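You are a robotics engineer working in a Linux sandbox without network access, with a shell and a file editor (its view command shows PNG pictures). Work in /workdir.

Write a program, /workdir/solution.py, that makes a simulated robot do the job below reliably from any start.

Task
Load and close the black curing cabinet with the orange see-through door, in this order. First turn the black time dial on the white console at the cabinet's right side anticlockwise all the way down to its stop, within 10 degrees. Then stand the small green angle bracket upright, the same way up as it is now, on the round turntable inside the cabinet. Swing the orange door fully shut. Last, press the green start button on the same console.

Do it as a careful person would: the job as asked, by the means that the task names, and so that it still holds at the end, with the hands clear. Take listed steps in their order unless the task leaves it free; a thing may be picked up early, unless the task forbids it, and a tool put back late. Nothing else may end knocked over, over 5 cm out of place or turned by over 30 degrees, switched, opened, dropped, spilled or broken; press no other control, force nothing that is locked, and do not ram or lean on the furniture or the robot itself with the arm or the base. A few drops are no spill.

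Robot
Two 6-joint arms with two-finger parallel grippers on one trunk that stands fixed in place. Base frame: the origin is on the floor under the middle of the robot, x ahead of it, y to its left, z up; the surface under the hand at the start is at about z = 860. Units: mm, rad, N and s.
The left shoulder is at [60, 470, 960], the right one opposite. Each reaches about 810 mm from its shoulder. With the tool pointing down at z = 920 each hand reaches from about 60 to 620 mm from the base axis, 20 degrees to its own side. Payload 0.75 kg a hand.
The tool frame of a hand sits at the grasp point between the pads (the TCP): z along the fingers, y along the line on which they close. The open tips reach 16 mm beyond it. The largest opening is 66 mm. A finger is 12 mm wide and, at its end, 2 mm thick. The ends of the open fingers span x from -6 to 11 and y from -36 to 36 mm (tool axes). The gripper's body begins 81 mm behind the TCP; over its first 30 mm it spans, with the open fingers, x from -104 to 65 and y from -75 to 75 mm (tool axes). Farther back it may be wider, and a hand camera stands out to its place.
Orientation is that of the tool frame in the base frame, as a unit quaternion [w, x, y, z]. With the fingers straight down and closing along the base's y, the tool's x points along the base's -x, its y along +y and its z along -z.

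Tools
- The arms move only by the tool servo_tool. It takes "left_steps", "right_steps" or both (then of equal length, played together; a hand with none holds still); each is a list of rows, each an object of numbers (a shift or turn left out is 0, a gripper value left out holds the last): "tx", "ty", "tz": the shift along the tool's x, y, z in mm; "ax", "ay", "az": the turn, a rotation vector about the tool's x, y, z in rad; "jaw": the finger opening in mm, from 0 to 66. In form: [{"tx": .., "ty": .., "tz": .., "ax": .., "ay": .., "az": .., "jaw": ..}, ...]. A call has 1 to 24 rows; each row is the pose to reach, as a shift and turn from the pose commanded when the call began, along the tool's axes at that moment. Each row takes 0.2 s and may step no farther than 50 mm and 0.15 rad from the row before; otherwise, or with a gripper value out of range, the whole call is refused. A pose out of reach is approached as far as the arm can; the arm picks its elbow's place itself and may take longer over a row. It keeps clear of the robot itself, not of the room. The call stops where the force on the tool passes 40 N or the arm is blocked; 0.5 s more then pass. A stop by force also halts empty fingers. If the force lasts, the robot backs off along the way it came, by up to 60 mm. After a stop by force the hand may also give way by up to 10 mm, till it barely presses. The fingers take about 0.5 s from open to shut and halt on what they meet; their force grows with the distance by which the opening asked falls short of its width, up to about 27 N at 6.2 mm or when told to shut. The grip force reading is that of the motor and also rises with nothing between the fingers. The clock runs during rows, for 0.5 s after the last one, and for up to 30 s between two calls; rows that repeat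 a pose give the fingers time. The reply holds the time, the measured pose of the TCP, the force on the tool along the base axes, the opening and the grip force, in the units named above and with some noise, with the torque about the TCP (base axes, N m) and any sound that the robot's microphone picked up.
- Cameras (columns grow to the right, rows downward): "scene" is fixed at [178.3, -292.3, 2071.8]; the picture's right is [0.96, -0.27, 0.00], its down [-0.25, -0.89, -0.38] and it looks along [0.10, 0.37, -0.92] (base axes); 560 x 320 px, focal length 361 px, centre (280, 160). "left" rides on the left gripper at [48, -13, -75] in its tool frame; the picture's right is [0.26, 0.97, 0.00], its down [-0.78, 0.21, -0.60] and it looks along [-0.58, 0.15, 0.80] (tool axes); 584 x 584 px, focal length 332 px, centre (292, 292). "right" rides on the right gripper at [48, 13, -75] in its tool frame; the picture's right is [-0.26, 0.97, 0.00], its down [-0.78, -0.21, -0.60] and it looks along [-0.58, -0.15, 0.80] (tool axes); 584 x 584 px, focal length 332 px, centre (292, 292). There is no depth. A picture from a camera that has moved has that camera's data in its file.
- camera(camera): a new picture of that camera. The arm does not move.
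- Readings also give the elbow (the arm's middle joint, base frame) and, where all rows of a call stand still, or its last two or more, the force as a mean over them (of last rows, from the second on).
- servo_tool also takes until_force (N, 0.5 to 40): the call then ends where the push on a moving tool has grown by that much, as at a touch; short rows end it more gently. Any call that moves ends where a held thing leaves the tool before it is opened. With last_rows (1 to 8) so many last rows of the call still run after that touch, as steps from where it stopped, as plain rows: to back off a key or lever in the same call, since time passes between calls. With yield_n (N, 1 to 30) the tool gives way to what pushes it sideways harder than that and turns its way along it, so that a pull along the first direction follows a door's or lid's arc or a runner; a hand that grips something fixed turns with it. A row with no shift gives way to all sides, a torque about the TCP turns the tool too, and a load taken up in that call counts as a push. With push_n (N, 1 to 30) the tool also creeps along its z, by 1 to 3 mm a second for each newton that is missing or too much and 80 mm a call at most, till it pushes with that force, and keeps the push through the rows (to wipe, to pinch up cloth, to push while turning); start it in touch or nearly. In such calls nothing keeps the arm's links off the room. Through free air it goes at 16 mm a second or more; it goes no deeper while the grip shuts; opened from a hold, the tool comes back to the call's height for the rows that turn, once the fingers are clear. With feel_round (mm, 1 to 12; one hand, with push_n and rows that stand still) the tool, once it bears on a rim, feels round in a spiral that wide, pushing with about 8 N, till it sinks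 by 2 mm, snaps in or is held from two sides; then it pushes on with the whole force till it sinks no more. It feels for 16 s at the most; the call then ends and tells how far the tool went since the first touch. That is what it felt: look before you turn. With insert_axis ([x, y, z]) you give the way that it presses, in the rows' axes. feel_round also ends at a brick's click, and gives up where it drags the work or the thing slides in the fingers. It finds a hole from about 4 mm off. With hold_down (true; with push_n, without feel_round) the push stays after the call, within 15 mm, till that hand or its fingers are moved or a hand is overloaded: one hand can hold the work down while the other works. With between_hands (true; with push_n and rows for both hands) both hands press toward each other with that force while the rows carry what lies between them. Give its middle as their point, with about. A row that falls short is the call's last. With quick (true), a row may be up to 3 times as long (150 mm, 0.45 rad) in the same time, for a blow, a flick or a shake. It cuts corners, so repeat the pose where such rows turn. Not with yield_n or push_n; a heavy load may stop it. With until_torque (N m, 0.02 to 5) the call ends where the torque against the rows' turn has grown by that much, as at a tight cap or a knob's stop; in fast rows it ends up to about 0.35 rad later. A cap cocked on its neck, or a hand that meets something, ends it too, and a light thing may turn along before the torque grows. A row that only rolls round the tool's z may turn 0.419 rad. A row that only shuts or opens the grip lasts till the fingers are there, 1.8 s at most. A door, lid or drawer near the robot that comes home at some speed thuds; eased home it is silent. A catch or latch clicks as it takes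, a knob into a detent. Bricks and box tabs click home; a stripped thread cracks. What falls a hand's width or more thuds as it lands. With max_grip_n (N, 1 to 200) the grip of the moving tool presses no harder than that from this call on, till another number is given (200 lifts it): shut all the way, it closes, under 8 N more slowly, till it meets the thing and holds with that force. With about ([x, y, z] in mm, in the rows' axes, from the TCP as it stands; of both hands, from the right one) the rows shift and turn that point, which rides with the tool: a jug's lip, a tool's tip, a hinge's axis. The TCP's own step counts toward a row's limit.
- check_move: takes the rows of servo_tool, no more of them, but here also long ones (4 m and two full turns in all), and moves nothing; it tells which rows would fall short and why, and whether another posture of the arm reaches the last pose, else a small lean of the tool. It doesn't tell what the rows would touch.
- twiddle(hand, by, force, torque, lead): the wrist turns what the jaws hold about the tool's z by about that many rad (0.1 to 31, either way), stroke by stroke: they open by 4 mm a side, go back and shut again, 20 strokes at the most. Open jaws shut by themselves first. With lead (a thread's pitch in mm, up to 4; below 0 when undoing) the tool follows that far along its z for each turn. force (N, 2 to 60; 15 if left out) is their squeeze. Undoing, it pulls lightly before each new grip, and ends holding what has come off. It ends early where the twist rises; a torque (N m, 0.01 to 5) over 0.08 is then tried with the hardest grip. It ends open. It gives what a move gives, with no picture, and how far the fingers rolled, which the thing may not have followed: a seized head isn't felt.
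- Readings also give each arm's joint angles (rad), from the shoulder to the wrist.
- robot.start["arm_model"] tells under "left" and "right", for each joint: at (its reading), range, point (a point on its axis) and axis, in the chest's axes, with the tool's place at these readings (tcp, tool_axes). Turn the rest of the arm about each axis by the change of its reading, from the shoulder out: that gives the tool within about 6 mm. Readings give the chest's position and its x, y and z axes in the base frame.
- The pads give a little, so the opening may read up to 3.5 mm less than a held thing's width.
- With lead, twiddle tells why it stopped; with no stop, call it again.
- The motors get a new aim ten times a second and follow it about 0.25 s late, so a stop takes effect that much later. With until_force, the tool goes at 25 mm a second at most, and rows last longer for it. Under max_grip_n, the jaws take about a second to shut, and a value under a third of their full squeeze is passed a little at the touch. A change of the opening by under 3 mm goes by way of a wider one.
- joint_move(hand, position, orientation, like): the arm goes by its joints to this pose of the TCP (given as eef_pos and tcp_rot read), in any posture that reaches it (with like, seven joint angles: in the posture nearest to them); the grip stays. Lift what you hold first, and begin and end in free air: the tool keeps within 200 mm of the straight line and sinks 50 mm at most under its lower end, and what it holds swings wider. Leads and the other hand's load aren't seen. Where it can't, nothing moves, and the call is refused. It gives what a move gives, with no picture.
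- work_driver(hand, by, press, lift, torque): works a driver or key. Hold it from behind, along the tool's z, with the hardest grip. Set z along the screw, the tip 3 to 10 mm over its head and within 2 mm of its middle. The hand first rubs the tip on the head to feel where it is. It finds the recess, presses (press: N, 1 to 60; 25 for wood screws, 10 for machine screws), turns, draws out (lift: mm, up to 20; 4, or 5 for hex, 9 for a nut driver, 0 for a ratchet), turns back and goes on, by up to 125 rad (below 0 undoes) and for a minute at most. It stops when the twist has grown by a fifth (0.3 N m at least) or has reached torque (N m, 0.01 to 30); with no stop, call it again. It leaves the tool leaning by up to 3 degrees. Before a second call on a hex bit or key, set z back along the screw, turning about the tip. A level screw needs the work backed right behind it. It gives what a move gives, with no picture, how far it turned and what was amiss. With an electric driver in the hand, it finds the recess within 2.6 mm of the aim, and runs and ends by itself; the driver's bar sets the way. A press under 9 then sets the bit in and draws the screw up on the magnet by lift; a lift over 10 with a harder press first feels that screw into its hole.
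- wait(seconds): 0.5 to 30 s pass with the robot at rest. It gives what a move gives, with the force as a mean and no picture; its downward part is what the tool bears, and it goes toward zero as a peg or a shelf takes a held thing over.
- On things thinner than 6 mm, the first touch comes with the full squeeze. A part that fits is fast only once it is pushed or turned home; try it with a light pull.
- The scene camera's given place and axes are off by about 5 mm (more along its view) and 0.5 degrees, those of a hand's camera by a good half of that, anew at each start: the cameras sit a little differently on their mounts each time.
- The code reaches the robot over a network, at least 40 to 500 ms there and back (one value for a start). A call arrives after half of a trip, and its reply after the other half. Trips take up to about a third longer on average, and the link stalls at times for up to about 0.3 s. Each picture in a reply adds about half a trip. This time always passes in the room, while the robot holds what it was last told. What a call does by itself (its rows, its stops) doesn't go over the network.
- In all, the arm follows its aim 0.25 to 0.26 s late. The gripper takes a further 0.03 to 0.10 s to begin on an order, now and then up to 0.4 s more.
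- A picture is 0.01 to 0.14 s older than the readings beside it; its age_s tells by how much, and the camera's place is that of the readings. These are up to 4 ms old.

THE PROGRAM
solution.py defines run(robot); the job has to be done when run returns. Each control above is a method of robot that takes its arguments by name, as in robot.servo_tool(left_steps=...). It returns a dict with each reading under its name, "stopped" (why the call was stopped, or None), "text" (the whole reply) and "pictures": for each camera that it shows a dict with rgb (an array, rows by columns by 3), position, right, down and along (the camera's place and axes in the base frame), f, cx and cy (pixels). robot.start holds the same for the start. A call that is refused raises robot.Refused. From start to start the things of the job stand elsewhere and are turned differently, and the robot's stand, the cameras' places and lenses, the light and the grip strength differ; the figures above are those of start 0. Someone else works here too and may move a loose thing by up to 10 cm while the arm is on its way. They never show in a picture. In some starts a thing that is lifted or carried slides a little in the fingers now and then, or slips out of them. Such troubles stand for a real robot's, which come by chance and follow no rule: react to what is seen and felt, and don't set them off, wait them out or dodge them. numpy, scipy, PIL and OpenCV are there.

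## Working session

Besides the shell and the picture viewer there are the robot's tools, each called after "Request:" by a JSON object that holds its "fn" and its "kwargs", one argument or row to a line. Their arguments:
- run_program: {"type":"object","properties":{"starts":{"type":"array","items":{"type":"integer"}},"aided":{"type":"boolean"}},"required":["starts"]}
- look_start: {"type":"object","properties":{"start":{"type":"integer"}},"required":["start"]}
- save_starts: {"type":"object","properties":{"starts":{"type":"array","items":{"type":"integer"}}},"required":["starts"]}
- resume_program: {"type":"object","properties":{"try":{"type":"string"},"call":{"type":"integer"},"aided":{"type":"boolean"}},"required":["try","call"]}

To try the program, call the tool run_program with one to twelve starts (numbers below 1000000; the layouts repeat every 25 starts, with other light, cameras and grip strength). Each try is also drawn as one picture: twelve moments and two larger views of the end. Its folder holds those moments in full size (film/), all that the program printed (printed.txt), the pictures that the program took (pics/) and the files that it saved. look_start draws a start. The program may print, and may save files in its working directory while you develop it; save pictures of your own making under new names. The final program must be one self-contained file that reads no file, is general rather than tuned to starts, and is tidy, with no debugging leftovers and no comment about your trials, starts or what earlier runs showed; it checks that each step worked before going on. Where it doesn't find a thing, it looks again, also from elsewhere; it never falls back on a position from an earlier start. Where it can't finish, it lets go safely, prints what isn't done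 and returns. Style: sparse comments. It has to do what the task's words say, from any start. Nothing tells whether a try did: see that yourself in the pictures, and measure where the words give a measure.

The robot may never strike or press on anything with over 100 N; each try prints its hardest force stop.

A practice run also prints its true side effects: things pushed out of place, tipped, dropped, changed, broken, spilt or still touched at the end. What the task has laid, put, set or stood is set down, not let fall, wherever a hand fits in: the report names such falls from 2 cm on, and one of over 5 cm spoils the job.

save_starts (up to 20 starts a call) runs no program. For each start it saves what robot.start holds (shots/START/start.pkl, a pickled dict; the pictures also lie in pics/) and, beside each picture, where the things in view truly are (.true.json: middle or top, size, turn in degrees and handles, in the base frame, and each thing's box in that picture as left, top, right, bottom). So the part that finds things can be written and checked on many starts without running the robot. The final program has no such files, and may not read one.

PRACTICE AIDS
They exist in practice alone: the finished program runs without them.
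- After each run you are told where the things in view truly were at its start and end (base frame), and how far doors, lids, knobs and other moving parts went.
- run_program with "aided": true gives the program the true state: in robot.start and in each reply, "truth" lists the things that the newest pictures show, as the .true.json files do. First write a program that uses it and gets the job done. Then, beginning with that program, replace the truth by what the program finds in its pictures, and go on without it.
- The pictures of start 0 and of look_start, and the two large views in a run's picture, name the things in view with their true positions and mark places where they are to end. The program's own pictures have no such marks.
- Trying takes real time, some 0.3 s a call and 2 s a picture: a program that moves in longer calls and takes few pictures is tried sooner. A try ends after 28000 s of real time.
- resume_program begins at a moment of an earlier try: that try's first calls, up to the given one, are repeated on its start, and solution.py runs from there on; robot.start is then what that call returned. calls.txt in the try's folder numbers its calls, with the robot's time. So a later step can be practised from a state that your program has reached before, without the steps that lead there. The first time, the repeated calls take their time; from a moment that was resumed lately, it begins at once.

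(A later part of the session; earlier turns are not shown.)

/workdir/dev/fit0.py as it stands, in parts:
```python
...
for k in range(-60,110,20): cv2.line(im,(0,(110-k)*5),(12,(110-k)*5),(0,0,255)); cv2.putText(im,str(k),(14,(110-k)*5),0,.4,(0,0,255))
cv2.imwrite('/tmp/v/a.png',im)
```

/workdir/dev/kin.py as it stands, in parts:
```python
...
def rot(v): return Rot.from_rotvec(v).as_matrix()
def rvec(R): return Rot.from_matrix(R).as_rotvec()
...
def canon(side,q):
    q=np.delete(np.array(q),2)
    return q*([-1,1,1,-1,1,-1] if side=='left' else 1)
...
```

```bash
cd /workdir; cat > dev/vis0.py <<'E'
import numpy as np, cv2, json
from kin import *
from scipy.ndimage import map_coordinates
class View:
    def __init__(s,pic):
        s.rgb=np.asarray(pic['rgb']); M=np.c_[pic['right'],pic['down'],pic['along']]
        s.R=Rot.from_matrix(M).as_matrix(); s.p=np.array(pic['position'],float); s.f=pic['f']; s.c=np.array([pic['cx'],pic['cy']])-.5
    def project(s,X,R=None,p=None):
        Y=(np.asarray(X)-(s.p if p is None else p))@(s.R if R is None else R)
        return Y[...,:2]/np.maximum(Y[...,2:],1)*s.f+s.c
def load(p):
    c=json.load(open(p+'.json')); c['rgb']=cv2.imread(p+'.png')[:,:,::-1]; return c
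A=np.radians(48); PANEL=np.array([[0,-1,0],[np.cos(A),0,np.sin(A)],[-np.sin(A),0,np.cos(A)]]).T
def rect(u0,u1,v0,v1,step,sign,ns):
    out=[]
    for a,b,n,k in (((u0,v0),(u1,v0),(0,-1),0),((u0,v1),(u1,v1),(0,1),0),((u0,v0),(u0,v1),(-1,0),1),((u1,v0),(u1,v1),(1,0),1)):
        for t in np.linspace(.06,.94,ns[k]): out.append([*(np.array(a)*(1-t)+np.array(b)*t),*n,sign])
    return out
def ring(u,r,n): return [[u+r*np.cos(t),r*np.sin(t),np.cos(t),np.sin(t),1] for t in np.arange(n)*2*np.pi/n]
NAMES='fu0 fu1 fv0 fv1 du0 du1 dv0 dv1 dh sw sv sh rd hd rb hb0 hb1 bu'.split()
G0=np.array([-97,97,-38.3,92.2,-77.3,53.7,42.6,74.6,1.5,10,12,1,14,4,9,3,9,66.7])
def model(g):
    fu0,fu1,fv0,fv1,du0,du1,dv0,dv1,dh,sw,sv,sh,rd,hd,rb,hb0,hb1,bu=g
    parts=[(rect(fu0,fu1,fv0,fv1,5,-1,(36,24)),0,0),(rect(du0,du1,dv0,dv1,4,1,(28,8)),0,dh),(rect(-bu-sw,-bu+sw,-sv,sv,4,1,(5,5)),0,sh),(ring(0,rd,24),0,hd),(ring(bu,rb,16),hb0,hb1)]
    return np.array([r+[a,b,i] for i,(rs,a,b) in enumerate(parts) for r in rs])
def samples(M,eye):
    n=M[:,2:4]; away=((M[:,:2]-eye[:2])*n).sum(1)>0
    X=np.c_[M[:,:2],np.where(away,M[:,6],M[:,5])]; return X,np.c_[-n[:,1],n[:,0],0*n[:,0]],np.c_[n*M[:,4:5],0*n[:,0]]
def find_edges(img,px,nrm,reach,wide):
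    s=np.arange(-reach-wide,reach+wide+.1,.5); P=px[:,None]+nrm[:,None]*s[None,:,None]
    I=map_coordinates(img,[P[...,1],P[...,0]],order=1,cval=np.nan)
    k=int(round(wide*2)); C=np.cumsum(np.nan_to_num(I),1)
    step=((C[:,2*k:]-C[:,k:-k])-(C[:,k:-k]-C[:,:-2*k]))/k
    pos=s[k:-k]+.25; sc=step*(1-.3*(pos/reach)**2); j=np.clip(sc.argmax(1),1,len(pos)-2); i=np.arange(len(j))
    a,b,c=step[i,j-1],step[i,j],step[i,j+1]
    off=pos[j]+.5*np.clip((a-c)/(2*np.minimum(a-2*b+c,-1e-6)),-1,1)
    return off,np.where(np.isnan(I).any(1),0,b)
def fit(v,R,p,M,stages=((22,3),(12,2.5),(6,2),(3,1.5),(2,1.5))):
    "R,p camera in panel frame"
    img=cv2.GaussianBlur(v.rgb.min(2).astype('f4'),(0,0),.6); R0,p0=R,p
    for reach,wide in stages:
        X,T,N=samples(M,p); px=v.project(X,R,p); t=v.project(X+T,R,p)-px; nrm=np.c_[-t[:,1],t[:,0]]; nrm/=np.linalg.norm(nrm,axis=1)[:,None]+1e-9
        nrm*=np.sign(((v.project(X+N,R,p)-px)*nrm).sum(1))[:,None]
        off,st=find_edges(img,px,nrm,reach,wide); ok=st>30; tgt=px+nrm*off[:,None]
        for it in range(8):
            Y=(X-p)@R; r=((Y[:,:2]/Y[:,2:]*v.f+v.c-tgt)*nrm).sum(1)
            g=np.c_[nrm,-(nrm*Y[:,:2]).sum(1)/Y[:,2]]*v.f/Y[:,2:]; g=g@R.T
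            J=np.c_[np.cross(g,X-p),-g]; sg=max(reach/3*.75**it,.4); w=ok/(1+(r/sg)**2)**2/sg**2
            P=np.diag([1/.06**2]*3+[1/30**2]*3); H=J.T@(J*w[:,None])+P
            d=-np.linalg.solve(H,J.T@(w*r)+P@np.r_[rvec(R@R0.T),p-p0]); R=rot(d[:3])@R; p=p+d[3:]
    good=ok&(abs(r)<1)
    return R,p,dict(good=good,tgt=tgt,nrm=nrm,r=r,px=px,H=H)
E
cat > dev/an2.py <<'E'
import sys,pickle; sys.path.insert(0,'dev')
from vis0 import *
np.set_printoptions(suppress=True,linewidth=200)
M=model(G0); ims=[]; OUT=[]
for s,D in ((2,[492,-310,918]),(11,[542,-260,918]),(12,[592,-310,918])):
    LOG,MOV,st=pickle.load(open(f'runs/005_start{s}/log.pkl','rb')); E=np.eye(3); e=np.zeros(3)
    for i,(tag,side,last,r) in enumerate(LOG):
        v=View(r['pictures'][side]); best=None
        for k in range(25):
            dv=np.random.default_rng(k).normal(size=3)*.03*(k>0)
            R,p,I=fit(v,PANEL.T@rot(dv)@E@v.R,PANEL.T@(v.p+e-D),M)
            if best is None or I['good'].sum()>best[2]['good'].sum(): best=R,p,I
            if I['good'].sum()>130: break
        R,p,I=best; Rw=PANEL@R; pw=PANEL@p+D
        Rt=Rot.from_quat(np.roll(last[side+'_tcp_rot'],-1)).as_matrix(); tcp=np.array(last[side+'_eef_pos'])
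        Ew=Rw@v.R.T; 
        if I['good'].sum()>100: E=Ew; e=pw-v.p
        if s!=12: print(s,i,I['good'].sum(),'rms %.2f'%I['r'][I['good']].std(),np.degrees(rvec(Ew)).round(1),(pw-v.p).round(1),'tcp',(pw+Ew@(tcp-v.p)-tcp).round(1),canon(side,last[side+'_joint angles']).round(2))
        OUT.append((s,i,v,R,p,I,side,last,D))
pickle.dump(OUT,open('/tmp/fits.pkl','wb'))
E
python3 dev/an2.py
```

```text
2 0 236 rms 0.29 [-3.  -2.5  0.6] [-1.7  0.  -3.4] tcp [ 1.3 -2.7  0. ] [ 0.73 -0.33  1.65 -0.11  1.73  0.7 ]
2 1 176 rms 0.27 [-3.  -2.5  0.7] [-1.1 -0.2 -3.1] tcp [ 1.8 -2.8  0.3] [ 0.73 -0.34  1.65 -0.11  1.72  0.7 ]
2 2 118 rms 0.24 [-2.8 -2.8  0.9] [-2.8 -2.6 -4.4] tcp [ 0.5 -4.7 -0.8] [ 0.73 -0.34  1.65 -0.12  1.72  0.7 ]
2 3 30 rms 0.13 [-1.9 -3.3  1.6] [ -3.9 -10.3  -8. ] tcp [  0.1 -10.7  -4.1] [ 0.73 -0.34  1.65 -0.11  1.72  0.7 ]
2 4 234 rms 0.28 [-2.9 -2.6  0.8] [-2.  -1.4 -3.7] tcp [ 1.1 -3.8 -0.2] [ 0.73 -0.34  1.65 -0.11  1.72  0.7 ]
2 5 191 rms 0.31 [-3.2 -1.8  2. ] [2.2 2.4 2.1] tcp [4.2 2.8 5.7] [ 0.74 -0.16  2.07 -0.44  0.95  1.04]
2 6 186 rms 0.27 [-3.6 -0.5  2.5] [0.9 2.2 1.8] tcp [0.6 2.7 1.4] [ 0.39 -0.3   2.25  0.03  0.72  0.02]
2 7 198 rms 0.36 [-3.6 -0.6  1.6] [1.3 3.  3.2] tcp [ 1.3 -0.2  2.2] [ 0.31 -0.02  1.7   0.    1.42 -0.44]
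2 8 198 rms 0.32 [-3.3 -1.   1.9] [1.6 0.6 0.7] tcp [ 3.2 -1.6  2.4] [ 0.51 -0.02  1.7  -0.01  1.36  0.59]
2 9 230 rms 0.24 [-3.4 -1.3  1.6] [2.2 1.6 1. ] tcp [3.7 0.  2.9] [ 0.58 -0.27  1.97 -0.09  1.19  0.55]
2 10 189 rms 0.29 [-3.5 -1.3  2.2] [2.5 2.5 3.4] tcp [2.4 3.9 4. ] [ 0.56 -0.44  2.49 -0.52  0.55  0.37]
2 11 176 rms 0.33 [-3.4 -1.5  2.5] [0.8 1.8 1. ] tcp [2.6 2.9 4. ] [ 0.63 -0.2   2.21 -0.41  0.64  1.15]
2 12 205 rms 0.29 [-3.6 -0.6  1.7] [0.8 1.1 1.6] tcp [ 0.7 -1.   0.7] [ 0.28 -0.32  2.    0.07  1.25 -0.31]
2 13 201 rms 0.29 [-3.6 -0.5  2.1] [1.4 1.9 3.1] tcp [0.8 1.2 2. ] [ 0.34 -0.28  2.13 -0.03  0.9  -0.35]
2 14 177 rms 0.25 [-3.1 -0.3  3.5] [-1.   2.2  0.2] tcp [-2.1  5.  -0.5] [ 0.29 -0.29  2.38  0.46  0.47 -0.24]
2 15 236 rms 0.27 [-3.4 -1.1  1.6] [1.8 0.7 1.7] tcp [ 2.9 -1.2  2.5] [ 0.48 -0.25  1.92 -0.08  1.29  0.11]
2 16 187 rms 0.29 [-3.3 -1.6  2.2] [3.1 2.9 3.6] tcp [3.5 4.4 5.3] [ 0.64 -0.34  2.4  -0.63  0.65  0.61]
2 17 183 rms 0.26 [-3.3 -1.3  1.8] [1.7 2.8 1.4] tcp [4.2 1.2 4.9] [ 0.66  0.05  1.72 -0.23  1.23  1.15]
2 18 206 rms 0.28 [-3.6 -0.9  1.8] [2.1 2.6 1.6] tcp [3.3 0.7 2.9] [ 0.5  -0.14  1.88 -0.04  1.19  0.43]
2 19 192 rms 0.30 [-3.6 -0.1  2.4] [0.8 2.3 3.4] tcp [-0.6  2.6  1.2] [ 0.26 -0.39  2.32  0.09  0.71 -0.57]
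2 20 219 rms 0.31 [-3.6 -0.8  1.3] [0.5 2.4 2. ] tcp [ 1.1 -0.8  1.7] [ 0.34 -0.18  1.74  0.02  1.49 -0.21]
2 21 202 rms 0.27 [-3.5 -1.   1.9] [2.3 1.9 2.2] tcp [3.6 1.  4.3] [ 0.55 -0.16  1.95 -0.2   1.06  0.62]
2 22 158 rms 0.22 [-3.2 -1.6  2.2] [0.7 5.  3. ] tcp [3.3 5.9 7.5] [ 0.65 -0.19  2.27 -0.97  0.57  2.24]
2 23 146 rms 0.37 [-3.  -1.9  3. ] [-0.3  2.8  2.2] tcp [3.1 4.9 6.8] [ 0.61 -0.1   2.27 -1.09  0.5   2.34]
2 24 143 rms 0.37 [-3.  -2.1  3.1] [-0.2  2.6  1.1] tcp [3.3 4.6 6. ] [ 0.62 -0.1   2.3  -1.09  0.5   2.36]
2 25 171 rms 0.27 [-3.2 -1.9  2.3] [3.1 5.9 4.9] tcp [2.7 7.9 6. ] [ 0.64 -0.13  2.28 -1.02  0.55  0.55]
2 26 133 rms 0.30 [-2.6 -2.6  1.5] [1.3 2.1 1.4] tcp [3.7 1.5 4.7] [ 1.03 -0.03  1.66 -0.26  1.3   0.9 ]
2 27 81 rms 0.33 [-2.5 -7.   1.5] [ -1.8   3.3 -17.8] tcp [ 0.7  4.6 -7.3] [ 1.15 -0.02  1.9  -0.69  0.97  1.3 ]
11 0 243 rms 0.27 [ 0.3 -3.4 -1.5] [-5. -0. -1.] tcp [-1.6 -1.3  2.5] [ 0.74 -0.1   1.43 -0.12  1.72  0.71]
11 1 183 rms 0.25 [-0.  -3.3 -1.8] [-4.   3.3 -0.4] tcp [-0.8  1.4  3.1] [ 0.74 -0.1   1.43 -0.12  1.71  0.72]
11 2 128 rms 0.25 [ 0.1 -3.5 -1.7] [-4.8  2.  -1.4] tcp [-1.4  0.3  2.2] [ 0.74 -0.1   1.43 -0.12  1.71  0.72]
11 3 42 rms 0.28 [-0.6 -3.1 -2.2] [-12.1   5.9  11.2] tcp [-9.2  2.9 14.8] [ 0.75 -0.1   1.44 -0.12  1.71  0.72]
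11 4 238 rms 0.24 [ 0.1 -3.3 -1.7] [-4.3  2.2 -0.6] tcp [-1.   0.5  2.9] [ 0.75 -0.1   1.44 -0.12  1.71  0.72]
11 5 203 rms 0.25 [ 0.8 -2.   0.7] [-4.9  3.8  3.9] tcp [-3.6  5.3  6.7] [ 0.7  -0.2   2.12 -0.33  0.72  0.84]
11 6 209 rms 0.29 [-0.5 -2.4 -0.8] [-1.8  3.9  2.6] tcp [0.8 2.4 5.4] [ 0.59  0.1   1.56 -0.14  1.34  0.38]
11 7 212 rms 0.31 [ 0.5 -2.1  0.6] [-4.4  2.6  2.2] tcp [-3.   3.8  5.3] [ 0.61 -0.25  2.2  -0.17  0.63  0.62]
11 8 206 rms 0.29 [ 0.1 -2.7 -0.3] [-3.2  4.9  2.4] tcp [-0.7  4.7  5.7] [ 0.66  0.05  1.74 -0.26  1.13  0.62]
11 9 197 rms 0.25 [ 1.5 -2.6  0.8] [-6.4  5.1  6.9] tcp [-3.8  7.2  8.5] [ 0.92  0.22  1.57 -0.53  1.18  1.72]
11 10 209 rms 0.32 [-1.4 -2.6 -1.3] [-3.2  2.9  1.4] tcp [ 0.4 -0.   3.4] [ 0.42  0.03  1.56 -0.03  1.45 -0.24]
11 11 198 rms 0.36 [ 1.3 -2.5  1. ] [-5.3  6.5  4.1] tcp [-3.4  8.6  7. ] [ 0.84  0.06  1.87 -0.58  0.97  1.27]
11 12 198 rms 0.30 [-1.6 -2.2 -1.1] [-2.9  2.4  2.1] tcp [ 0.1 -0.4  3.2] [ 0.31 -0.06  1.73  0.03  1.25 -0.58]
11 13 211 rms 0.38 [-0.3 -2.7 -1.1] [-2.8  1.6  1.6] tcp [0.  0.2 4.2] [ 0.61  0.27  1.24 -0.05  1.59  0.74]
11 14 196 rms 0.35 [-1.9 -2.5 -1.5] [-3.5  3.6  1.5] tcp [ 0.4 -0.   2.6] [ 0.35  0.18  1.38  0.01  1.57 -0.5 ]
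11 15 193 rms 0.32 [-0.9 -2.1 -0.7] [-2.2  3.1  2.2] tcp [0.1 1.4 4.4] [ 0.47  0.13  1.63 -0.01  1.18  0.19]
11 16 186 rms 0.29 [-0.7 -1.6  0.2] [-4.3  3.8  1.6] tcp [-3.6  3.6  3.3] [ 0.34 -0.13  2.25  0.33  0.39 -0.55]
11 17 207 rms 0.30 [ 0.8 -2.7 -0.3] [-3.6  3.2  5.6] tcp [-1.1  3.8  7.7] [ 0.81  0.24  1.38 -0.28  1.36  1.39]
11 18 195 rms 0.27 [-1.3 -2.  -0.6] [-2.8  3.3  2.2] tcp [-0.6  1.4  3.7] [ 0.36  0.01  1.85  0.06  0.97 -0.4 ]
11 19 170 rms 0.26 [ 0.8 -2.4  0.7] [-5.   6.1  3.9] tcp [-2.9  7.7  6.6] [ 0.71  0.13  1.8  -0.44  0.87  1.29]
11 20 190 rms 0.33 [-0.2 -2.4 -0.4] [-3.1  4.4  2.2] tcp [-0.7  3.7  5.1] [ 0.58  0.14  1.64 -0.13  1.12  0.72]
11 21 201 rms 0.31 [-0.1 -2.5 -0.3] [-2.7  4.7  3.1] tcp [-0.5  4.2  6.2] [ 0.59  0.1   1.68 -0.21  1.11  0.68]
11 22 173 rms 0.29 [ 1.3 -1.7  2. ] [-8.8  9.1  5. ] tcp [-6.3 12.3  6.1] [ 0.68  0.03  2.02 -0.95  0.61  2.23]
11 23 158 rms 0.34 [ 1.3 -1.8  2.6] [-9.4  7.6  3.6] tcp [-6.4 11.5  4.8] [ 0.64  0.12  2.   -1.    0.56  2.27]
11 24 153 rms 0.36 [ 1.4 -1.9  2.3] [-9.8  8.7  3.2] tcp [-6.9 12.3  4.4] [ 0.66  0.11  2.04 -1.04  0.55  2.32]
11 25 176 rms 0.25 [ 1.1 -1.6  1.8] [-4.7  9.1  3.7] tcp [-5.  12.2  6.5] [ 0.67  0.09  2.03 -0.98  0.59  0.51]
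11 26 118 rms 0.21 [ 1.4 -2.7 -0.5] [-4.9  3.4  4.1] tcp [-2.4  4.1  7.5] [ 1.    0.19  1.38 -0.26  1.35  0.85]
11 27 75 rms 0.37 [ 2.6 -6.5  1.6] [-12.5   1.9 -16. ] tcp [-10.1   5.3  -6. ] [ 1.09  0.19  1.63 -0.65  0.98  1.2 ]
```

```bash
cd /workdir; cat > dev/an3.py <<'E'
import sys,pickle; sys.path.insert(0,'dev')
from vis0 import *
from scipy.optimize import least_squares
from scipy.sparse import lil_matrix
np.set_printoptions(suppress=True,linewidth=200)
OUT=[o for o in pickle.load(open('/tmp/fits.pkl','rb')) if o[5]['good'].sum()>140]
g=G0.copy()
for rnd in range(3):
    n=len(g); M=model(g); Hs=np.zeros((n,n)); bs=np.zeros(n); new=[]
    for s,i,v,R,p,I,side,last,D in OUT:
        R,p,I=fit(v,R,p,M,stages=((5,2),(3,1.5),(2,1.5))); new.append((s,i,v,R,p,I,side,last,D))
        def res(g,d):
            X,_,_=samples(model(g),p); return ((v.project(X,rot(d[:3])@R,p+d[3:])-I['tgt'])*I['nrm']).sum(1)
        r=res(g,np.zeros(6)); w=np.sqrt((abs(r)<2)/(1+(r/.6)**2))
        Jg=np.array([(res(g+.01*e,np.zeros(6))-r)/.01 for e in np.eye(n)]).T*w[:,None]; Jp=np.array([(res(g,1e-4*e)-r)/1e-4 for e in np.eye(6)]).T*w[:,None]
        Q=Jg-Jp@np.linalg.lstsq(Jp,Jg,rcond=None)[0]; Hs+=Q.T@Q; bs+=Q.T@(r*w)
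    P=np.eye(n)*.3; P[-1,-1]=1e6
    g=g-np.linalg.solve(Hs+P,bs+P@(g-G0)); OUT=new
print(dict(zip(NAMES,g.round(2).tolist()))); print(np.mean([o[5]['r'][o[5]['good']].std() for o in OUT]))
pickle.dump(OUT,open('/tmp/fits2.pkl','wb'))
E
python3 dev/an3.py
cat > dev/an4.py <<'E'
import sys,pickle; sys.path.insert(0,'dev')
from vis0 import *
from scipy.optimize import least_squares
np.set_printoptions(suppress=True,linewidth=200)
OUT=pickle.load(open('/tmp/fits2.pkl','rb'))
def grav(side,q):
    R,p,E,W=fk(side,q); Sh=S(side); ms=[(.8,(Sh+E)/2+(E-Sh)*.2),(.75,(E+W)/2),(.8,W+.45*(p-W)+R[:,0]*-12)]
    ax1=Rz(q[0])[:,1]; f=(W-E)/300; ax4=Rz(q[0])@Ry(q[1]+q[2])@Rz(q[3])[:,1]
    def t(o,a,ms): return sum(np.cross(c-o,[0,0,-9.81*m])@a for m,c in ms)/1000
    return np.array([0,t(Sh,ax1,ms),t(E,ax1,ms[1:]),t(W,f,ms[2:]),t(W,ax4,ms[2:]),t(p,R[:,2],ms[2:])])
for mode in ('off','off+sag','off+sag+sign'):
  print(mode)
  for s in (2,11,12):
    O=[o for o in OUT if o[0]==s]
    def res(x):
        out=[]
        for _,i,v,R,p,I,side,last,D in O:
            q=canon(side,last[side+'_joint angles']); R0,p0,_,_=fk(side,q); G=grav(side,q)
            dq=x[:6].copy()
            if 'sag' in mode: dq+=x[12:18]*G
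            if 'sign' in mode: dq+=x[18:24]*np.tanh(G/.03)
            R1,p1,_,_=fk(side,q+dq)
            Rc=R0.T@v.R; pc=R0.T@(v.p-p0)
            out.append(np.r_[np.degrees(rvec(R1@rot(x[6:9])@Rc@(PANEL@R).T))*4,p1+R1@(pc+x[9:12])-(PANEL@p+D)])
        return np.r_[np.ravel(out),x[:6]/.03,x[6:9]/.005,x[9:12]/3,x[12:18]/[1,.01,.01,.05,.05,.05],x[18:]/.02]
    r=least_squares(res,np.zeros(24)); x=r.x; e=r.fun[:6*len(O)].reshape(-1,6)
    print(s,'dq',np.degrees(x[:6]).round(1),'cam',np.degrees(x[6:9]).round(2),x[9:12].round(1),'sag',np.degrees(x[12:18]).round(2),np.degrees(x[18:]).round(2),'res',(e.std(0)/[4,4,4,1,1,1]).round(2),e.mean(0).round(1))
E
python3 dev/an4.py
```

```text
{'fu0': -95.78, 'fu1': 95.66, 'fv0': -37.46, 'fv1': 91.13, 'du0': -76.89, 'du1': 52.95, 'dv0': 42.14, 'dv1': 74.45, 'dh': 0.23, 'sw': 9.66, 'sv': 11.73, 'sh': 0.78, 'rd': 13.48, 'hd': 7.77, 'rb': 8.87, 'hb0': 1.11, 'hb1': 6.89, 'bu': 66.7}
0.23198865904039412
off
2 dq [ 1.5  0.4 -0.6 -3.5  1.   0. ] cam [ 0.22 -0.24 -0.01] [-2.5  0.9  2.9] sag [0. 0. 0. 0. 0. 0.] [0. 0. 0. 0. 0. 0.] res [0.16 0.33 0.14 1.15 0.8  2.19] [ 0.2  0.1  0.2  0.1 -0.2  0. ]
11 dq [ 1.4 -0.9  0.7 -2.6 -1.7  2.6] cam [0.01 0.08 0.07] [-0.  -1.1  2.2] sag [0. 0. 0. 0. 0. 0.] [0. 0. 0. 0. 0. 0.] res [0.2  0.2  0.13 0.73 0.75 1.12] [ 0.1 -0.   0.2  0.1 -0.1  0.1]
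12 dq [-0.1 -1.   1.3  0.6 -1.9 -1.6] cam [ 0.25  0.06 -0.04] [-1.5 -1.   1.5] sag [0. 0. 0. 0. 0. 0.] [0. 0. 0. 0. 0. 0.] res [0.07 0.14 0.11 0.38 0.59 0.91] [ 0.  -0.   0.   0.1  0.   0. ]
off+sag
2 dq [ 1.5  0.5  1.9 -3.5  1.   0. ] cam [ 0.21 -0.28 -0.01] [-2.6  1.1  3.5] sag [ 0.   -0.05 -0.73  0.26  0.99 -0.5 ] [0. 0. 0. 0. 0. 0.] res [0.14 0.33 0.12 1.14 0.8  2.04] [ 0.2  0.   0.2  0.1 -0.1  0. ]
11 dq [ 1.4 -1.1  1.7 -2.7 -1.6  2.6] cam [-0.06 -0.    0.07] [-0.3 -0.9  2.5] sag [ 0.    0.03 -0.27  0.95  0.31 -1.23] [0. 0. 0. 0. 0. 0.] res [0.2  0.18 0.09 0.69 0.74 1.11] [ 0.1 -0.   0.2  0.1 -0.1  0. ]
12 dq [-0.1 -1.4  1.7  0.6 -2.  -1.6] cam [ 0.24  0.03 -0.04] [-1.7 -0.9  1.7] sag [ 0.    0.07 -0.11  0.38  0.62 -0.38] [0. 0. 0. 0. 0. 0.] res [0.06 0.11 0.1  0.43 0.57 0.84] [ 0.  -0.1  0.   0.   0.  -0. ]
off+sag+sign
2 dq [ 1.5  0.4  1.3 -3.5  1.1  0. ] cam [ 0.22 -0.24 -0.01] [-2.5  1.   3.6] sag [-0.   -0.05 -0.73  0.14  1.17  0.27] [-0.    0.16  0.57  0.   -0.18 -0.05] res [0.14 0.33 0.12 1.14 0.8  2.04] [ 0.2  0.   0.2  0.1 -0.1  0. ]
11 dq [ 1.4 -0.8  1.2 -2.7 -1.4  2.6] cam [-0.06  0.01  0.07] [-0.3 -0.9  2.6] sag [ 0.    0.04 -0.28  0.89  0.43 -0.2 ] [ 0.   -0.35  0.53  0.01 -0.26 -0.09] res [0.19 0.18 0.09 0.69 0.76 1.11] [ 0.1 -0.   0.2  0.1 -0.1  0. ]
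12 dq [-0.1 -1.   1.3  0.6 -1.4 -1.6] cam [ 0.24  0.03 -0.04] [-1.7 -0.9  1.7] sag [-0.    0.07 -0.17  0.52  0.67  0.09] [ 0.   -0.44  0.59 -0.03 -0.64 -0.05] res [0.07 0.11 0.1  0.42 0.57 0.83] [ 0.  -0.1  0.   0.   0.  -0. ]
```

```bash
cd /workdir; python3 - <<'E'
import sys,pickle; sys.path.insert(0,'dev')
from vis0 import *
LOG,MOV,st=pickle.load(open('runs/005_start12/log.pkl','rb'))
ims=[]
for i in (4,1,2,3):
    tag,side,last,r=LOG[i]; im=np.ascontiguousarray(r['pictures'][side]['rgb'][:,:,::-1]); print(tag,last['right_grip_width'])
    im=(255*(im/255.)**.6).astype('u1')
    im=cv2.resize(im[150:450,60:584],None,fx=1.5,fy=1.5,interpolation=cv2.INTER_CUBIC)
    for x in range(100,584,50): cv2.putText(im,'|%d'%x,(int((x-60)*1.5)-2,12),0,.4,(0,255,255))
    for y in range(200,450,50): cv2.putText(im,'-%d'%y,(0,int((y-150)*1.5)+4),0,.4,(0,255,255))
    ims.append(im)
cv2.imwrite('/tmp/v/a.png',np.vstack([np.hstack(ims[:2]),np.hstack(ims[2:])]))
E
```

```text
jaw66 65.9
jaw44 43.8
jaw22 22.1
jaw0 0.2
```

View /tmp/v/a.png

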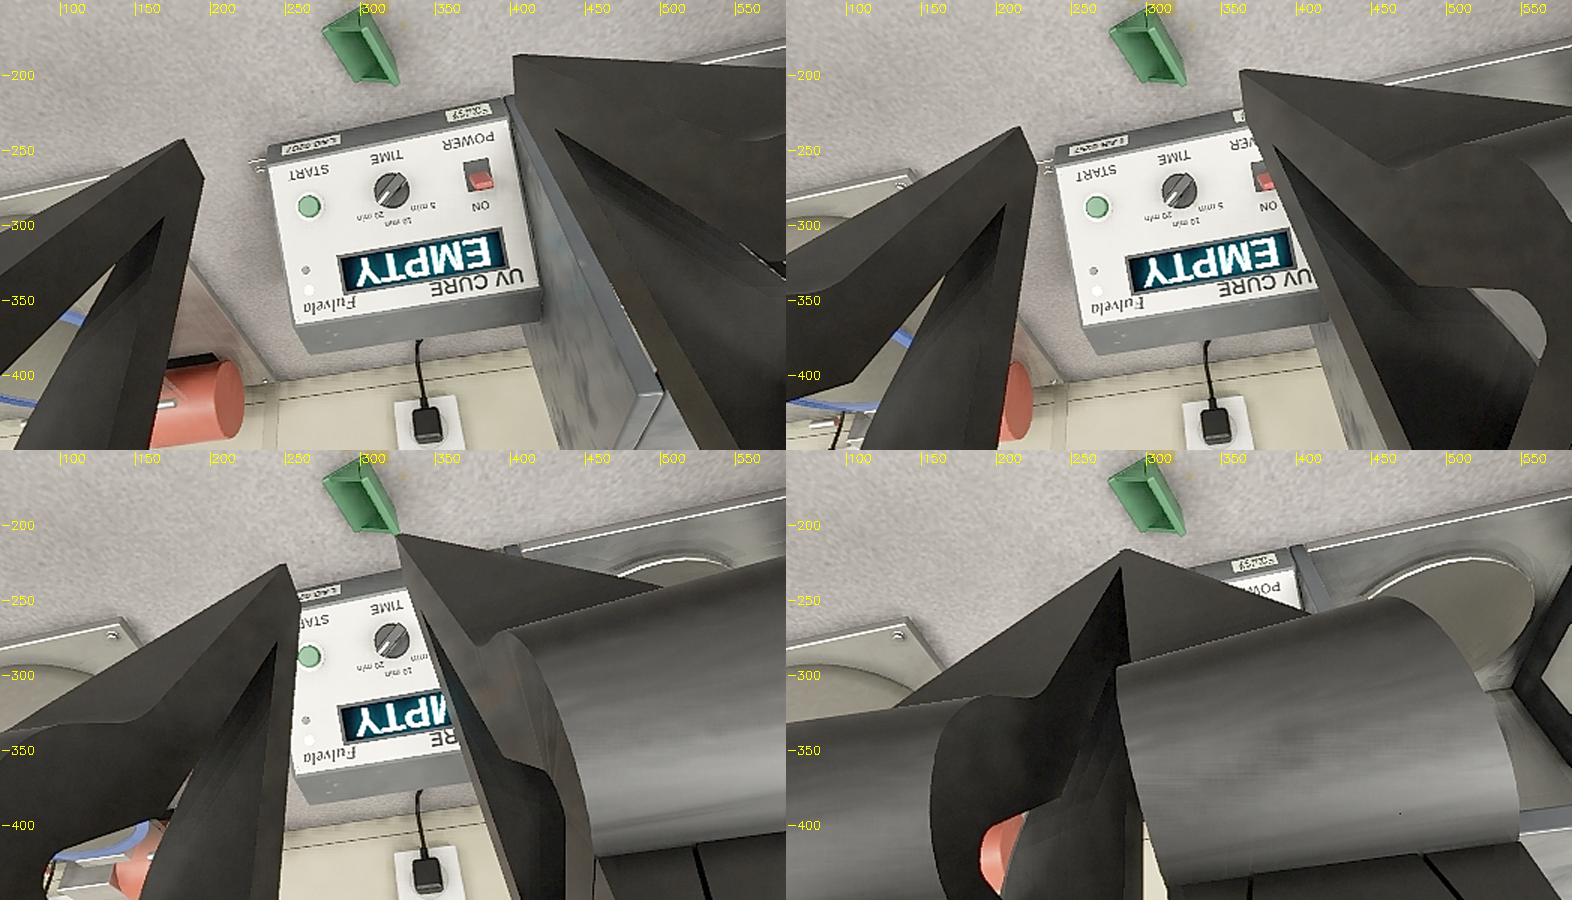

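```bash
cd /workdir; cat > dev/an5.py <<'E'
import sys,pickle; sys.path.insert(0,'dev')
from vis0 import *
from scipy.optimize import least_squares
np.set_printoptions(suppress=True,linewidth=200)
D=[]
def add(key,v,side,r):
    R0,p0,_,_=fk(side,canon(side,r[side+'_joint angles'])); Rt=Rot.from_quat(np.roll(r[side+'_tcp_rot'],-1)).as_matrix()
    D.append((key,v,Rt.T@v.R,Rt.T@(v.p-r[side+'_eef_pos']),r[side+'_grip_width'],side))
for s in range(40):
    d=pickle.load(open(f'shots/{s}/start.pkl','rb'))
    for side in ('left','right'): add((s,side),View(d['pictures'][side]),side,d)
for side in ('left','right'):
    X=[d for d in D if d[5]==side]; print(side,np.mean([d[2] for d in X],0).round(4).tolist(),np.mean([d[3] for d in X],0).round(2),np.std([d[3] for d in X],0).round(2))
for s in (2,11,12):
    LOG,MOV,st=pickle.load(open(f'runs/005_start{s}/log.pkl','rb'))
    for i in (1,2,4,9,10,15): tag,side,last,r=LOG[i]; add((s,side),View(r['pictures'][side]),side,last)
# apex(x,y,z) back(x,y at z=-15) far tip(x,z) far back(x at z=-15)
g=np.array([7.5,1,17.,13,9,-4.5,17,-13,0,0])
def mod(g,jaw):
    a=np.array(g[:3]); ab=np.array([g[3],g[4],-15]); b=np.array([g[5],g[8],g[6]]); bb=np.array([g[7],g[9],-15]); ai=np.array([g[0],g[8],g[2]])
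    X=[];T=[];N=[]
    for s in (1,-1):
        for p,q,n,k in ((a,ab,(1,0,.2),12),(ai,b,(0,0,1),6),(b,bb,(-1,0,.2),12)):
            for t in np.linspace(.12,.88,k): X.append((p+(q-p)*t+[0,jaw/2,0])*[1,s,1]); T.append((q-p)*[1,s,1]/np.linalg.norm(q-p)); N.append(n)
    return np.array(X),np.array(T),np.array(N,float)
keys=sorted({d[0] for d in D}); off={k:np.zeros(3) for k in keys}
for reach in (20,12,6,4,3,3):
    obs=[]
    for key,v,R,p,jaw,side in D:
        X,T,N=mod(g,jaw); pp=p+off[key]; px=v.project(X,R,pp); t=v.project(X+T,R,pp)-px; nrm=np.c_[-t[:,1],t[:,0]]; nrm/=np.linalg.norm(nrm,axis=1)[:,None]
        nrm*=np.sign(((v.project(X+N,R,pp)-px)*nrm).sum(1))[:,None]
        img=cv2.GaussianBlur(np.minimum(v.rgb.max(2),110).astype('f4'),(0,0),.6)
        o,st=find_edges(img,px,nrm,reach,2); obs.append((px+nrm*o[:,None],nrm,st>25))
    for it in range(4):
        H=np.eye(len(g))*.01; b=np.zeros(len(g)); acc={k:[] for k in keys}
        ms={}
        for (key,v,R,p,jaw,side),(tgt,nrm,ok) in zip(D,obs):
            if jaw not in ms: ms[jaw]=[mod(g,jaw)[0]]+[mod(g+.01*e,jaw)[0] for e in np.eye(len(g))]
            f=lambda X,o:((v.project(X,R,p+o)-tgt)*nrm).sum(1)
            r=f(ms[jaw][0],off[key]); w=ok/(1+(r/max(reach/3,.7))**2)
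            acc[key].append((r*w,np.array([(f(X,off[key])-r)/.01 for X in ms[jaw][1:]]).T*w[:,None],np.array([(f(ms[jaw][0],off[key]+.01*e)-r)/.01 for e in np.eye(3)]).T*w[:,None]))
        st={}
        for k in keys:
            r=np.concatenate([a[0] for a in acc[k]]+[off[k]]); Jg=np.vstack([a[1] for a in acc[k]]+[np.zeros((3,len(g)))]); Jo=np.vstack([a[2] for a in acc[k]]+[np.eye(3)])
            Q=Jg-Jo@np.linalg.lstsq(Jo,Jg,rcond=None)[0]; H+=Q.T@Q; b+=Q.T@r; st[k]=(r,Jg,Jo)
        dg=-np.linalg.solve(H,b); g=g+dg
        for k,(r,Jg,Jo) in st.items(): off[k]=off[k]-np.linalg.lstsq(Jo,r+Jg@dg,rcond=None)[0]
    print(reach,g.round(2),np.mean([np.std(a[0]) for k in keys for a in acc[k]]))
O=np.array(list(off.values())); print(O.mean(0),O.std(0),abs(O).max(0)); print([(s,off[(s,'right')].round(1)) for s in (2,11,12)])
E
python3 dev/an5.py
```

```text
left [[0.2561, -0.7757, -0.5768], [0.9666, 0.2055, 0.1529], [0.0, -0.5967, 0.8024]] [ 48.22 -12.78 -73.96] [0.36 0.36 0.18]
right [[-0.256, -0.7757, -0.5769], [0.9667, -0.2057, -0.1524], [-0.0004, -0.5967, 0.8025]] [ 48.16  12.75 -74.29] [0.38 0.37 0.16]
20 [  8.27   2.19  17.75  15.31  13.42  -1.36  14.42 -11.98   0.18   2.89] 1.0075019271127612
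12 [  8.89   2.69  15.87  15.37  15.32  -0.48  16.18 -11.66  -0.1    2.92] 0.4969553062622118
6 [  9.01   2.73  15.59  15.29  15.75  -0.42  15.68 -11.59  -0.15   2.94] 0.36635607015544114
4 [  9.06   2.65  15.48  15.27  15.78  -0.4   15.57 -11.55  -0.16   2.93] 0.30266640373887754
3 [  9.08   2.65  15.4   15.3   15.68  -0.35  15.49 -11.49  -0.19   2.9 ] 0.2530412214203904
3 [  9.08   2.71  15.35  15.32  15.63  -0.33  15.45 -11.47  -0.19   2.9 ] 0.2516073875980818
[ 0.00001321  0.15874988 -0.00041106] [2.04585404 1.79305614 2.2142376 ] [5.4358917  5.00154455 5.57734784]
[(2, array([-1.1,  0.8, -1. ])), (11, array([ 0.4, -1.3, -1. ])), (12, array([-0.7, -1.1, -0.6]))]
```

```bash
cd /workdir; sed -i 's/P\[-1,-1\]=1e6/P[0,0]=P[1,1]=1e6/' dev/an3.py; python3 dev/an3.py; cat > dev/an6.py <<'E'
import sys,pickle; sys.path.insert(0,'dev')
from vis0 import *
from scipy.optimize import least_squares
np.set_printoptions(suppress=True,linewidth=200)
OUT=pickle.load(open('/tmp/fits2.pkl','rb'))
CO={2:[-1.1,.8,-1],11:[.4,-1.3,-1],12:[-.7,-1.1,-.6]}; SS=[2,11,12]
def pose(x,v,side,last,s):
    q=canon(side,last[side+'_joint angles']); R0,p0,_,_=fk(side,q); R1,p1,_,_=fk(side,q+x[:6])
    return R1@rot(x[6:9])@R0.T@v.R, p1+R1@(R0.T@(v.p-p0)+CO[s])
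def res(y):
    out=[]
    for s,i,v,R,p,I,side,last,D in OUT:
        x=y[5+9*SS.index(s):][:9]; Rc,pc=pose(x,v,side,last,s); Pn=Ry(y[4])@PANEL
        out.append(np.r_[np.degrees(rvec(Rc@(Pn@R).T))*4,pc-(Pn@p*(1+y[3])+D+y[:3])])
    X=y[5:].reshape(3,9)
    return np.r_[np.ravel(out),(X/([.03]*6+[.003]*3)).ravel()]
r=least_squares(res,np.zeros(32)); y=r.x; print(y[:3].round(2),y[3],np.degrees(y[4])); print(np.degrees(y[5:].reshape(3,9)).round(1)); print(r.fun[:6*len(OUT)].reshape(-1,6).std(0))
def box(x0,x1,y0,y1,z0,z1):
    P=np.array([[x,y,z] for x in(x0,x1) for y in(y0,y1) for z in(z0,z1)],float)
    return [(P[i],P[j]) for i in range(8) for j in range(i) if bin(i^j).count('1')==1]
segs=box(-32,208,100,340,0,260)+box(-32,-32,112,328,12,248)
t=np.linspace(0,2*np.pi,30); c=np.c_[88+60*np.cos(t),220+60*np.sin(t),22+0*t]; segs+=list(zip(c[:-1],c[1:]))
Rd=Rz(np.radians(-100)); segs+=[(np.array([-36,338,0])+Rd@a,np.array([-36,338,0])+Rd@b) for a,b in box(0,0,-236,0,14,248)]
ims=[]
for s,D,i in ((12,[592,-310,860],26),(12,[592,-310,860],27),(2,[492,-310,860],27),(11,[542,-260,860],26)):
    LOG,MOV,st=pickle.load(open(f'runs/005_start{s}/log.pkl','rb')); tag,side,last,rr=LOG[i]; v=View(rr['pictures'][side])
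    R,p=pose(y[5+9*SS.index(s):][:9],v,side,last,s); im=cv2.resize(np.ascontiguousarray(v.rgb[:,:,::-1]),None,fx=1.4,fy=1.4,interpolation=cv2.INTER_CUBIC); im=(255*(im/255.)**.7).astype('u1')
    for a,b in segs:
        P=(v.project(np.linspace(a,b,max(2,int(np.linalg.norm(a-b)/5)))+D,R,p)+.5)*1.4-.5
        for u in P:
            if abs(u).max()<2000: cv2.circle(im,tuple(int(round(k)) for k in u),1,(0,255,255),-1)
    ims.append(im[::-1,::-1])
cv2.imwrite('/tmp/v/a.png',np.vstack([np.hstack(ims[:2]),np.hstack(ims[2:])]))
E
python3 dev/an6.py
```

```text
{'fu0': -97.0, 'fu1': 97.0, 'fv0': -37.96, 'fv1': 92.35, 'du0': -77.87, 'du1': 53.71, 'dv0': 42.7, 'dv1': 75.44, 'dh': 0.23, 'sw': 9.84, 'sv': 11.89, 'sh': 0.69, 'rd': 13.65, 'hd': 7.87, 'rb': 8.98, 'hb0': 1.18, 'hb1': 7.06, 'bu': 67.59}
0.23164924763571512
[ 2.21 -0.75 -1.81] 0.001314252832304443 0.4841680525239742
[[ 1.1  1.1 -1.1 -3.3  1.  -0.3  0.  -0.  -0.1]
 [ 1.1 -0.4  0.3 -2.4 -1.6  2.3 -0.1  0.3  0. ]
 [-0.3 -0.5  0.7  0.8 -1.6 -1.8  0.2  0.3 -0. ]]
[0.4074091  1.056285   0.39376955 0.90137676 0.75320197 1.16281918]
```

View /tmp/v/a.png

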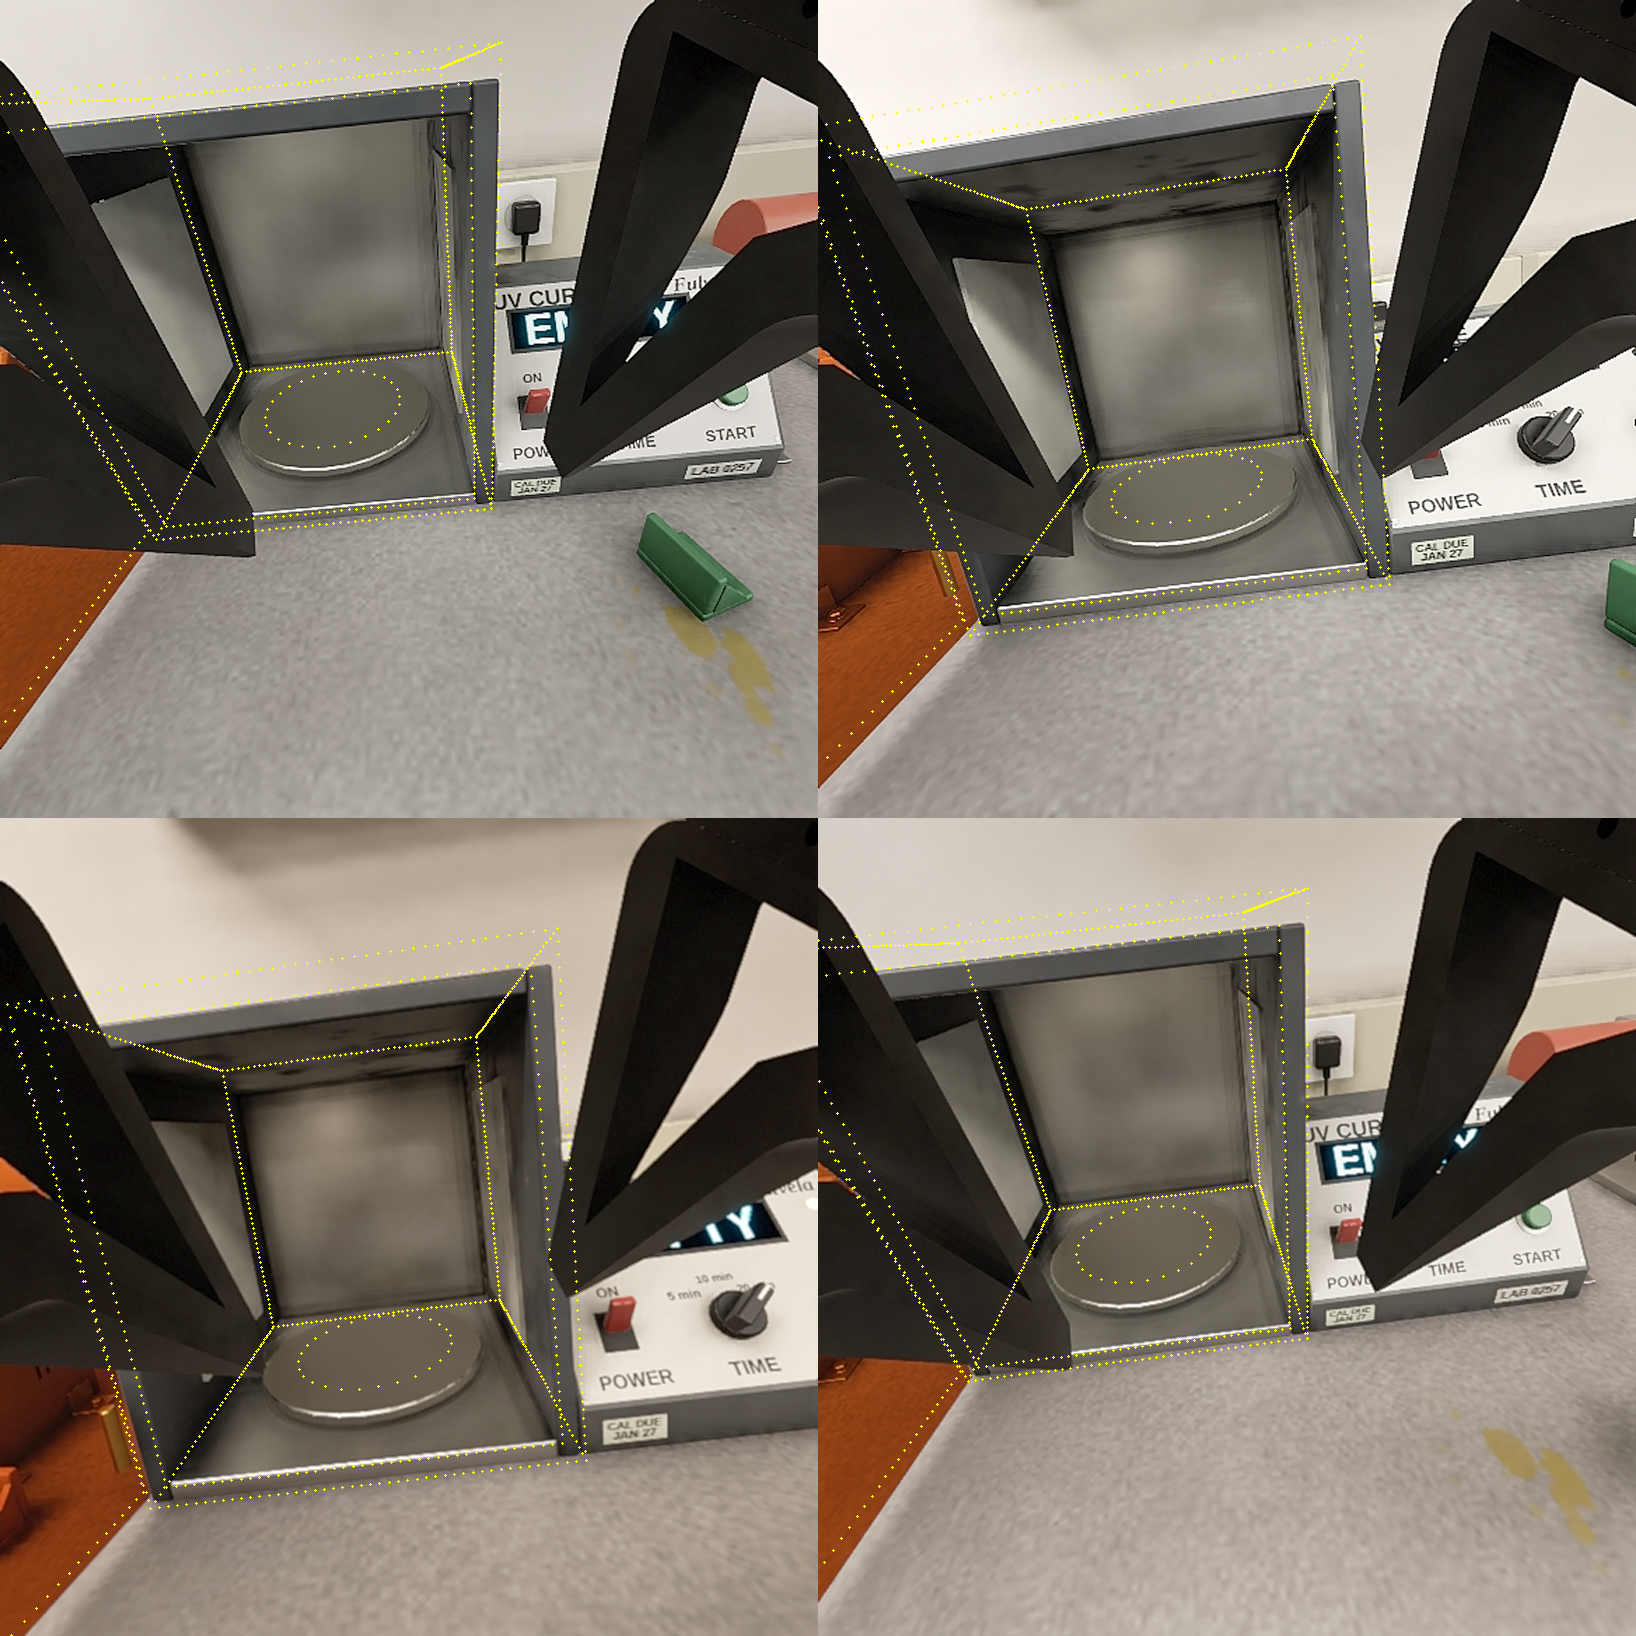

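```bash
cd /workdir; sed -n '1,/^r=least/p' dev/an6.py > dev/an7.py; cat >> dev/an7.py <<'E'
V=[]
for s,D,i in ((12,[592,-310,860],26),(12,[592,-310,860],27),(2,[492,-310,860],27),(11,[542,-260,860],26)):
    LOG,MOV,st=pickle.load(open(f'runs/005_start{s}/log.pkl','rb')); tag,side,last,rr=LOG[i]; v=View(rr['pictures'][side])
    R,p=pose(y[5+9*SS.index(s):][:9],v,side,last,s); V.append((v,R,p-D-y[:3]))
def ray(k,x,yy):
    v,R,p=V[k]; x%=818; yy%=818; px=(np.array([817-x,817-yy])+.5)/1.4-.5; d=R@np.r_[(px-v.c)/v.f,1]; return p,d/np.linalg.norm(d)
def tri(name,obs):
    A=np.zeros((3,3)); b=np.zeros(3); rs=[ray(*o) for o in obs]
    for p,d in rs: M=np.eye(3)-np.outer(d,d); A+=M; b+=M@p
    X=np.linalg.solve(A,b); print(name,X.round(1),[np.linalg.norm(np.cross(X-p,d)).round(1) for p,d in rs],'at x=-30',[(p+d*(-30-p[0])/d[0])[1:].round(1) for p,d in rs])
tri('top right',[(0,497,81),(1,1360,82),(2,551,966),(3,1303,925)])
tri('inner top',[(0,472,111),(1,1336,109),(2,528,988),(3,1281,953)])
tri('bottom',[(0,495,503),(1,1389,575),(2,580,1452),(3,1308,1332)])
tri('floor',[(0,476,493),(1,1367,562),(2,557,1441),(3,1291,1324)])
tri('left floor',[(1,999,608),(2,168,1482)]); tri('left bottom',[(1,983,625),(2,155,1500)])
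for o in [(0,239,428),(0,429,407),(0,335,468),(1,1084,515),(1,1297,481),(1,1190,541),(2,264,1385),(2,482,1352),(2,375,1412)]:
    p,d=ray(*o); X=p+d*(22-p[2])/d[2]; print(X.round(),np.hypot(*(X[:2]-[88,220])).round(1),end='; ')
# door from scene cameras
print()
def box(x0,x1,y0,y1,z0,z1):
    P=np.array([[x,y,z] for x in(x0,x1) for y in(y0,y1) for z in(z0,z1)],float)
    return [(P[i],P[j]) for i in range(8) for j in range(i) if bin(i^j).count('1')==1]
Rd=Rz(np.radians(-100)); H=np.array([-36,338,0])
segs=box(-30,-30,100,340,0,244)+[(H+Rd@a,H+Rd@b) for a,b in box(0,0,-236,0,14,240)+box(-36,0,-206,-206,86,176)]
ims=[]
for s,D,crop in ((22,[492,-210,860],(200,100,420,250)),(29,[542,-310,860],(200,60,420,250)),(7,[492,-10,860],(70,120,290,310))):
    d=pickle.load(open(f'shots/{s}/start.pkl','rb')); v=View(d['pictures']['scene']); x0,y0,x1,y1=crop; y1=y0+190
    im=cv2.resize(np.ascontiguousarray(v.rgb[y0:y1,x0:x1,::-1]),None,fx=2.6,fy=2.6,interpolation=cv2.INTER_CUBIC)
    for a,b in segs:
        for u in (v.project(np.linspace(a,b,max(2,int(np.linalg.norm(a-b)/8)))+D)-[x0,y0]+.5)*2.6-.5: cv2.circle(im,tuple(int(round(k)) for k in u),1,(0,255,255),-1)
    ims.append(im)
cv2.imwrite('/tmp/v/a.png',np.hstack(ims))
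E
python3 dev/an7.py | tail -9
```

```text
 [-0.3 -0.5  0.7  0.8 -1.6 -1.8  0.2  0.3 -0. ]]
[0.4074091  1.056285   0.39376955 0.90137676 0.75320197 1.16281918]
top right [-24.8 100.1 249.3] [np.float64(0.2), np.float64(1.4), np.float64(1.3), np.float64(0.4)] at x=-30 [array([101.1, 249.5]), array([100.4, 247.1]), array([102.8, 248.6]), array([101.5, 249. ])]
inner top [-28.7 111.6 239.9] [np.float64(0.3), np.float64(1.3), np.float64(2.1), np.float64(0.6)] at x=-30 [array([111.5, 240. ]), array([111.2, 238.5]), array([113.5, 241. ]), array([111.4, 239.4])]
bottom [-27.1  98.6   0.7] [np.float64(2.0), np.float64(1.1), np.float64(2.5), np.float64(0.6)] at x=-30 [array([97.3,  2.4]), array([99.3,  4.3]), array([102.2,   3.5]), array([98.8,  3.1])]
floor [-25.7 110.8   9.6] [np.float64(0.7), np.float64(1.8), np.float64(2.5), np.float64(0.9)] at x=-30 [array([110.8,  14.1]), array([111.1,  14.5]), array([114.3,  11.9]), array([110.9,  13. ])]
left floor [-29.  326.7  13.2] [np.float64(3.5), np.float64(3.5)] at x=-30 [array([322. ,  14.3]), array([330. ,  13.7])]
left bottom [-19.2 345.2  -4.9] [np.float64(2.3), np.float64(2.3)] at x=-30 [array([334.3,   4.2]), array([340. ,   3.2])]
[ 65. 301.  22.] 83.9; [ 70. 136.  22.] 86.4; [  1. 211.  22.] 87.2; [ 58. 297.  22.] 82.4; [ 68. 135.  22.] 87.4; [  3. 212.  22.] 85.8; [ 49. 298.  22.] 87.7; [ 60. 140.  22.] 84.7; [  1. 215.  22.] 87.5; 
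```

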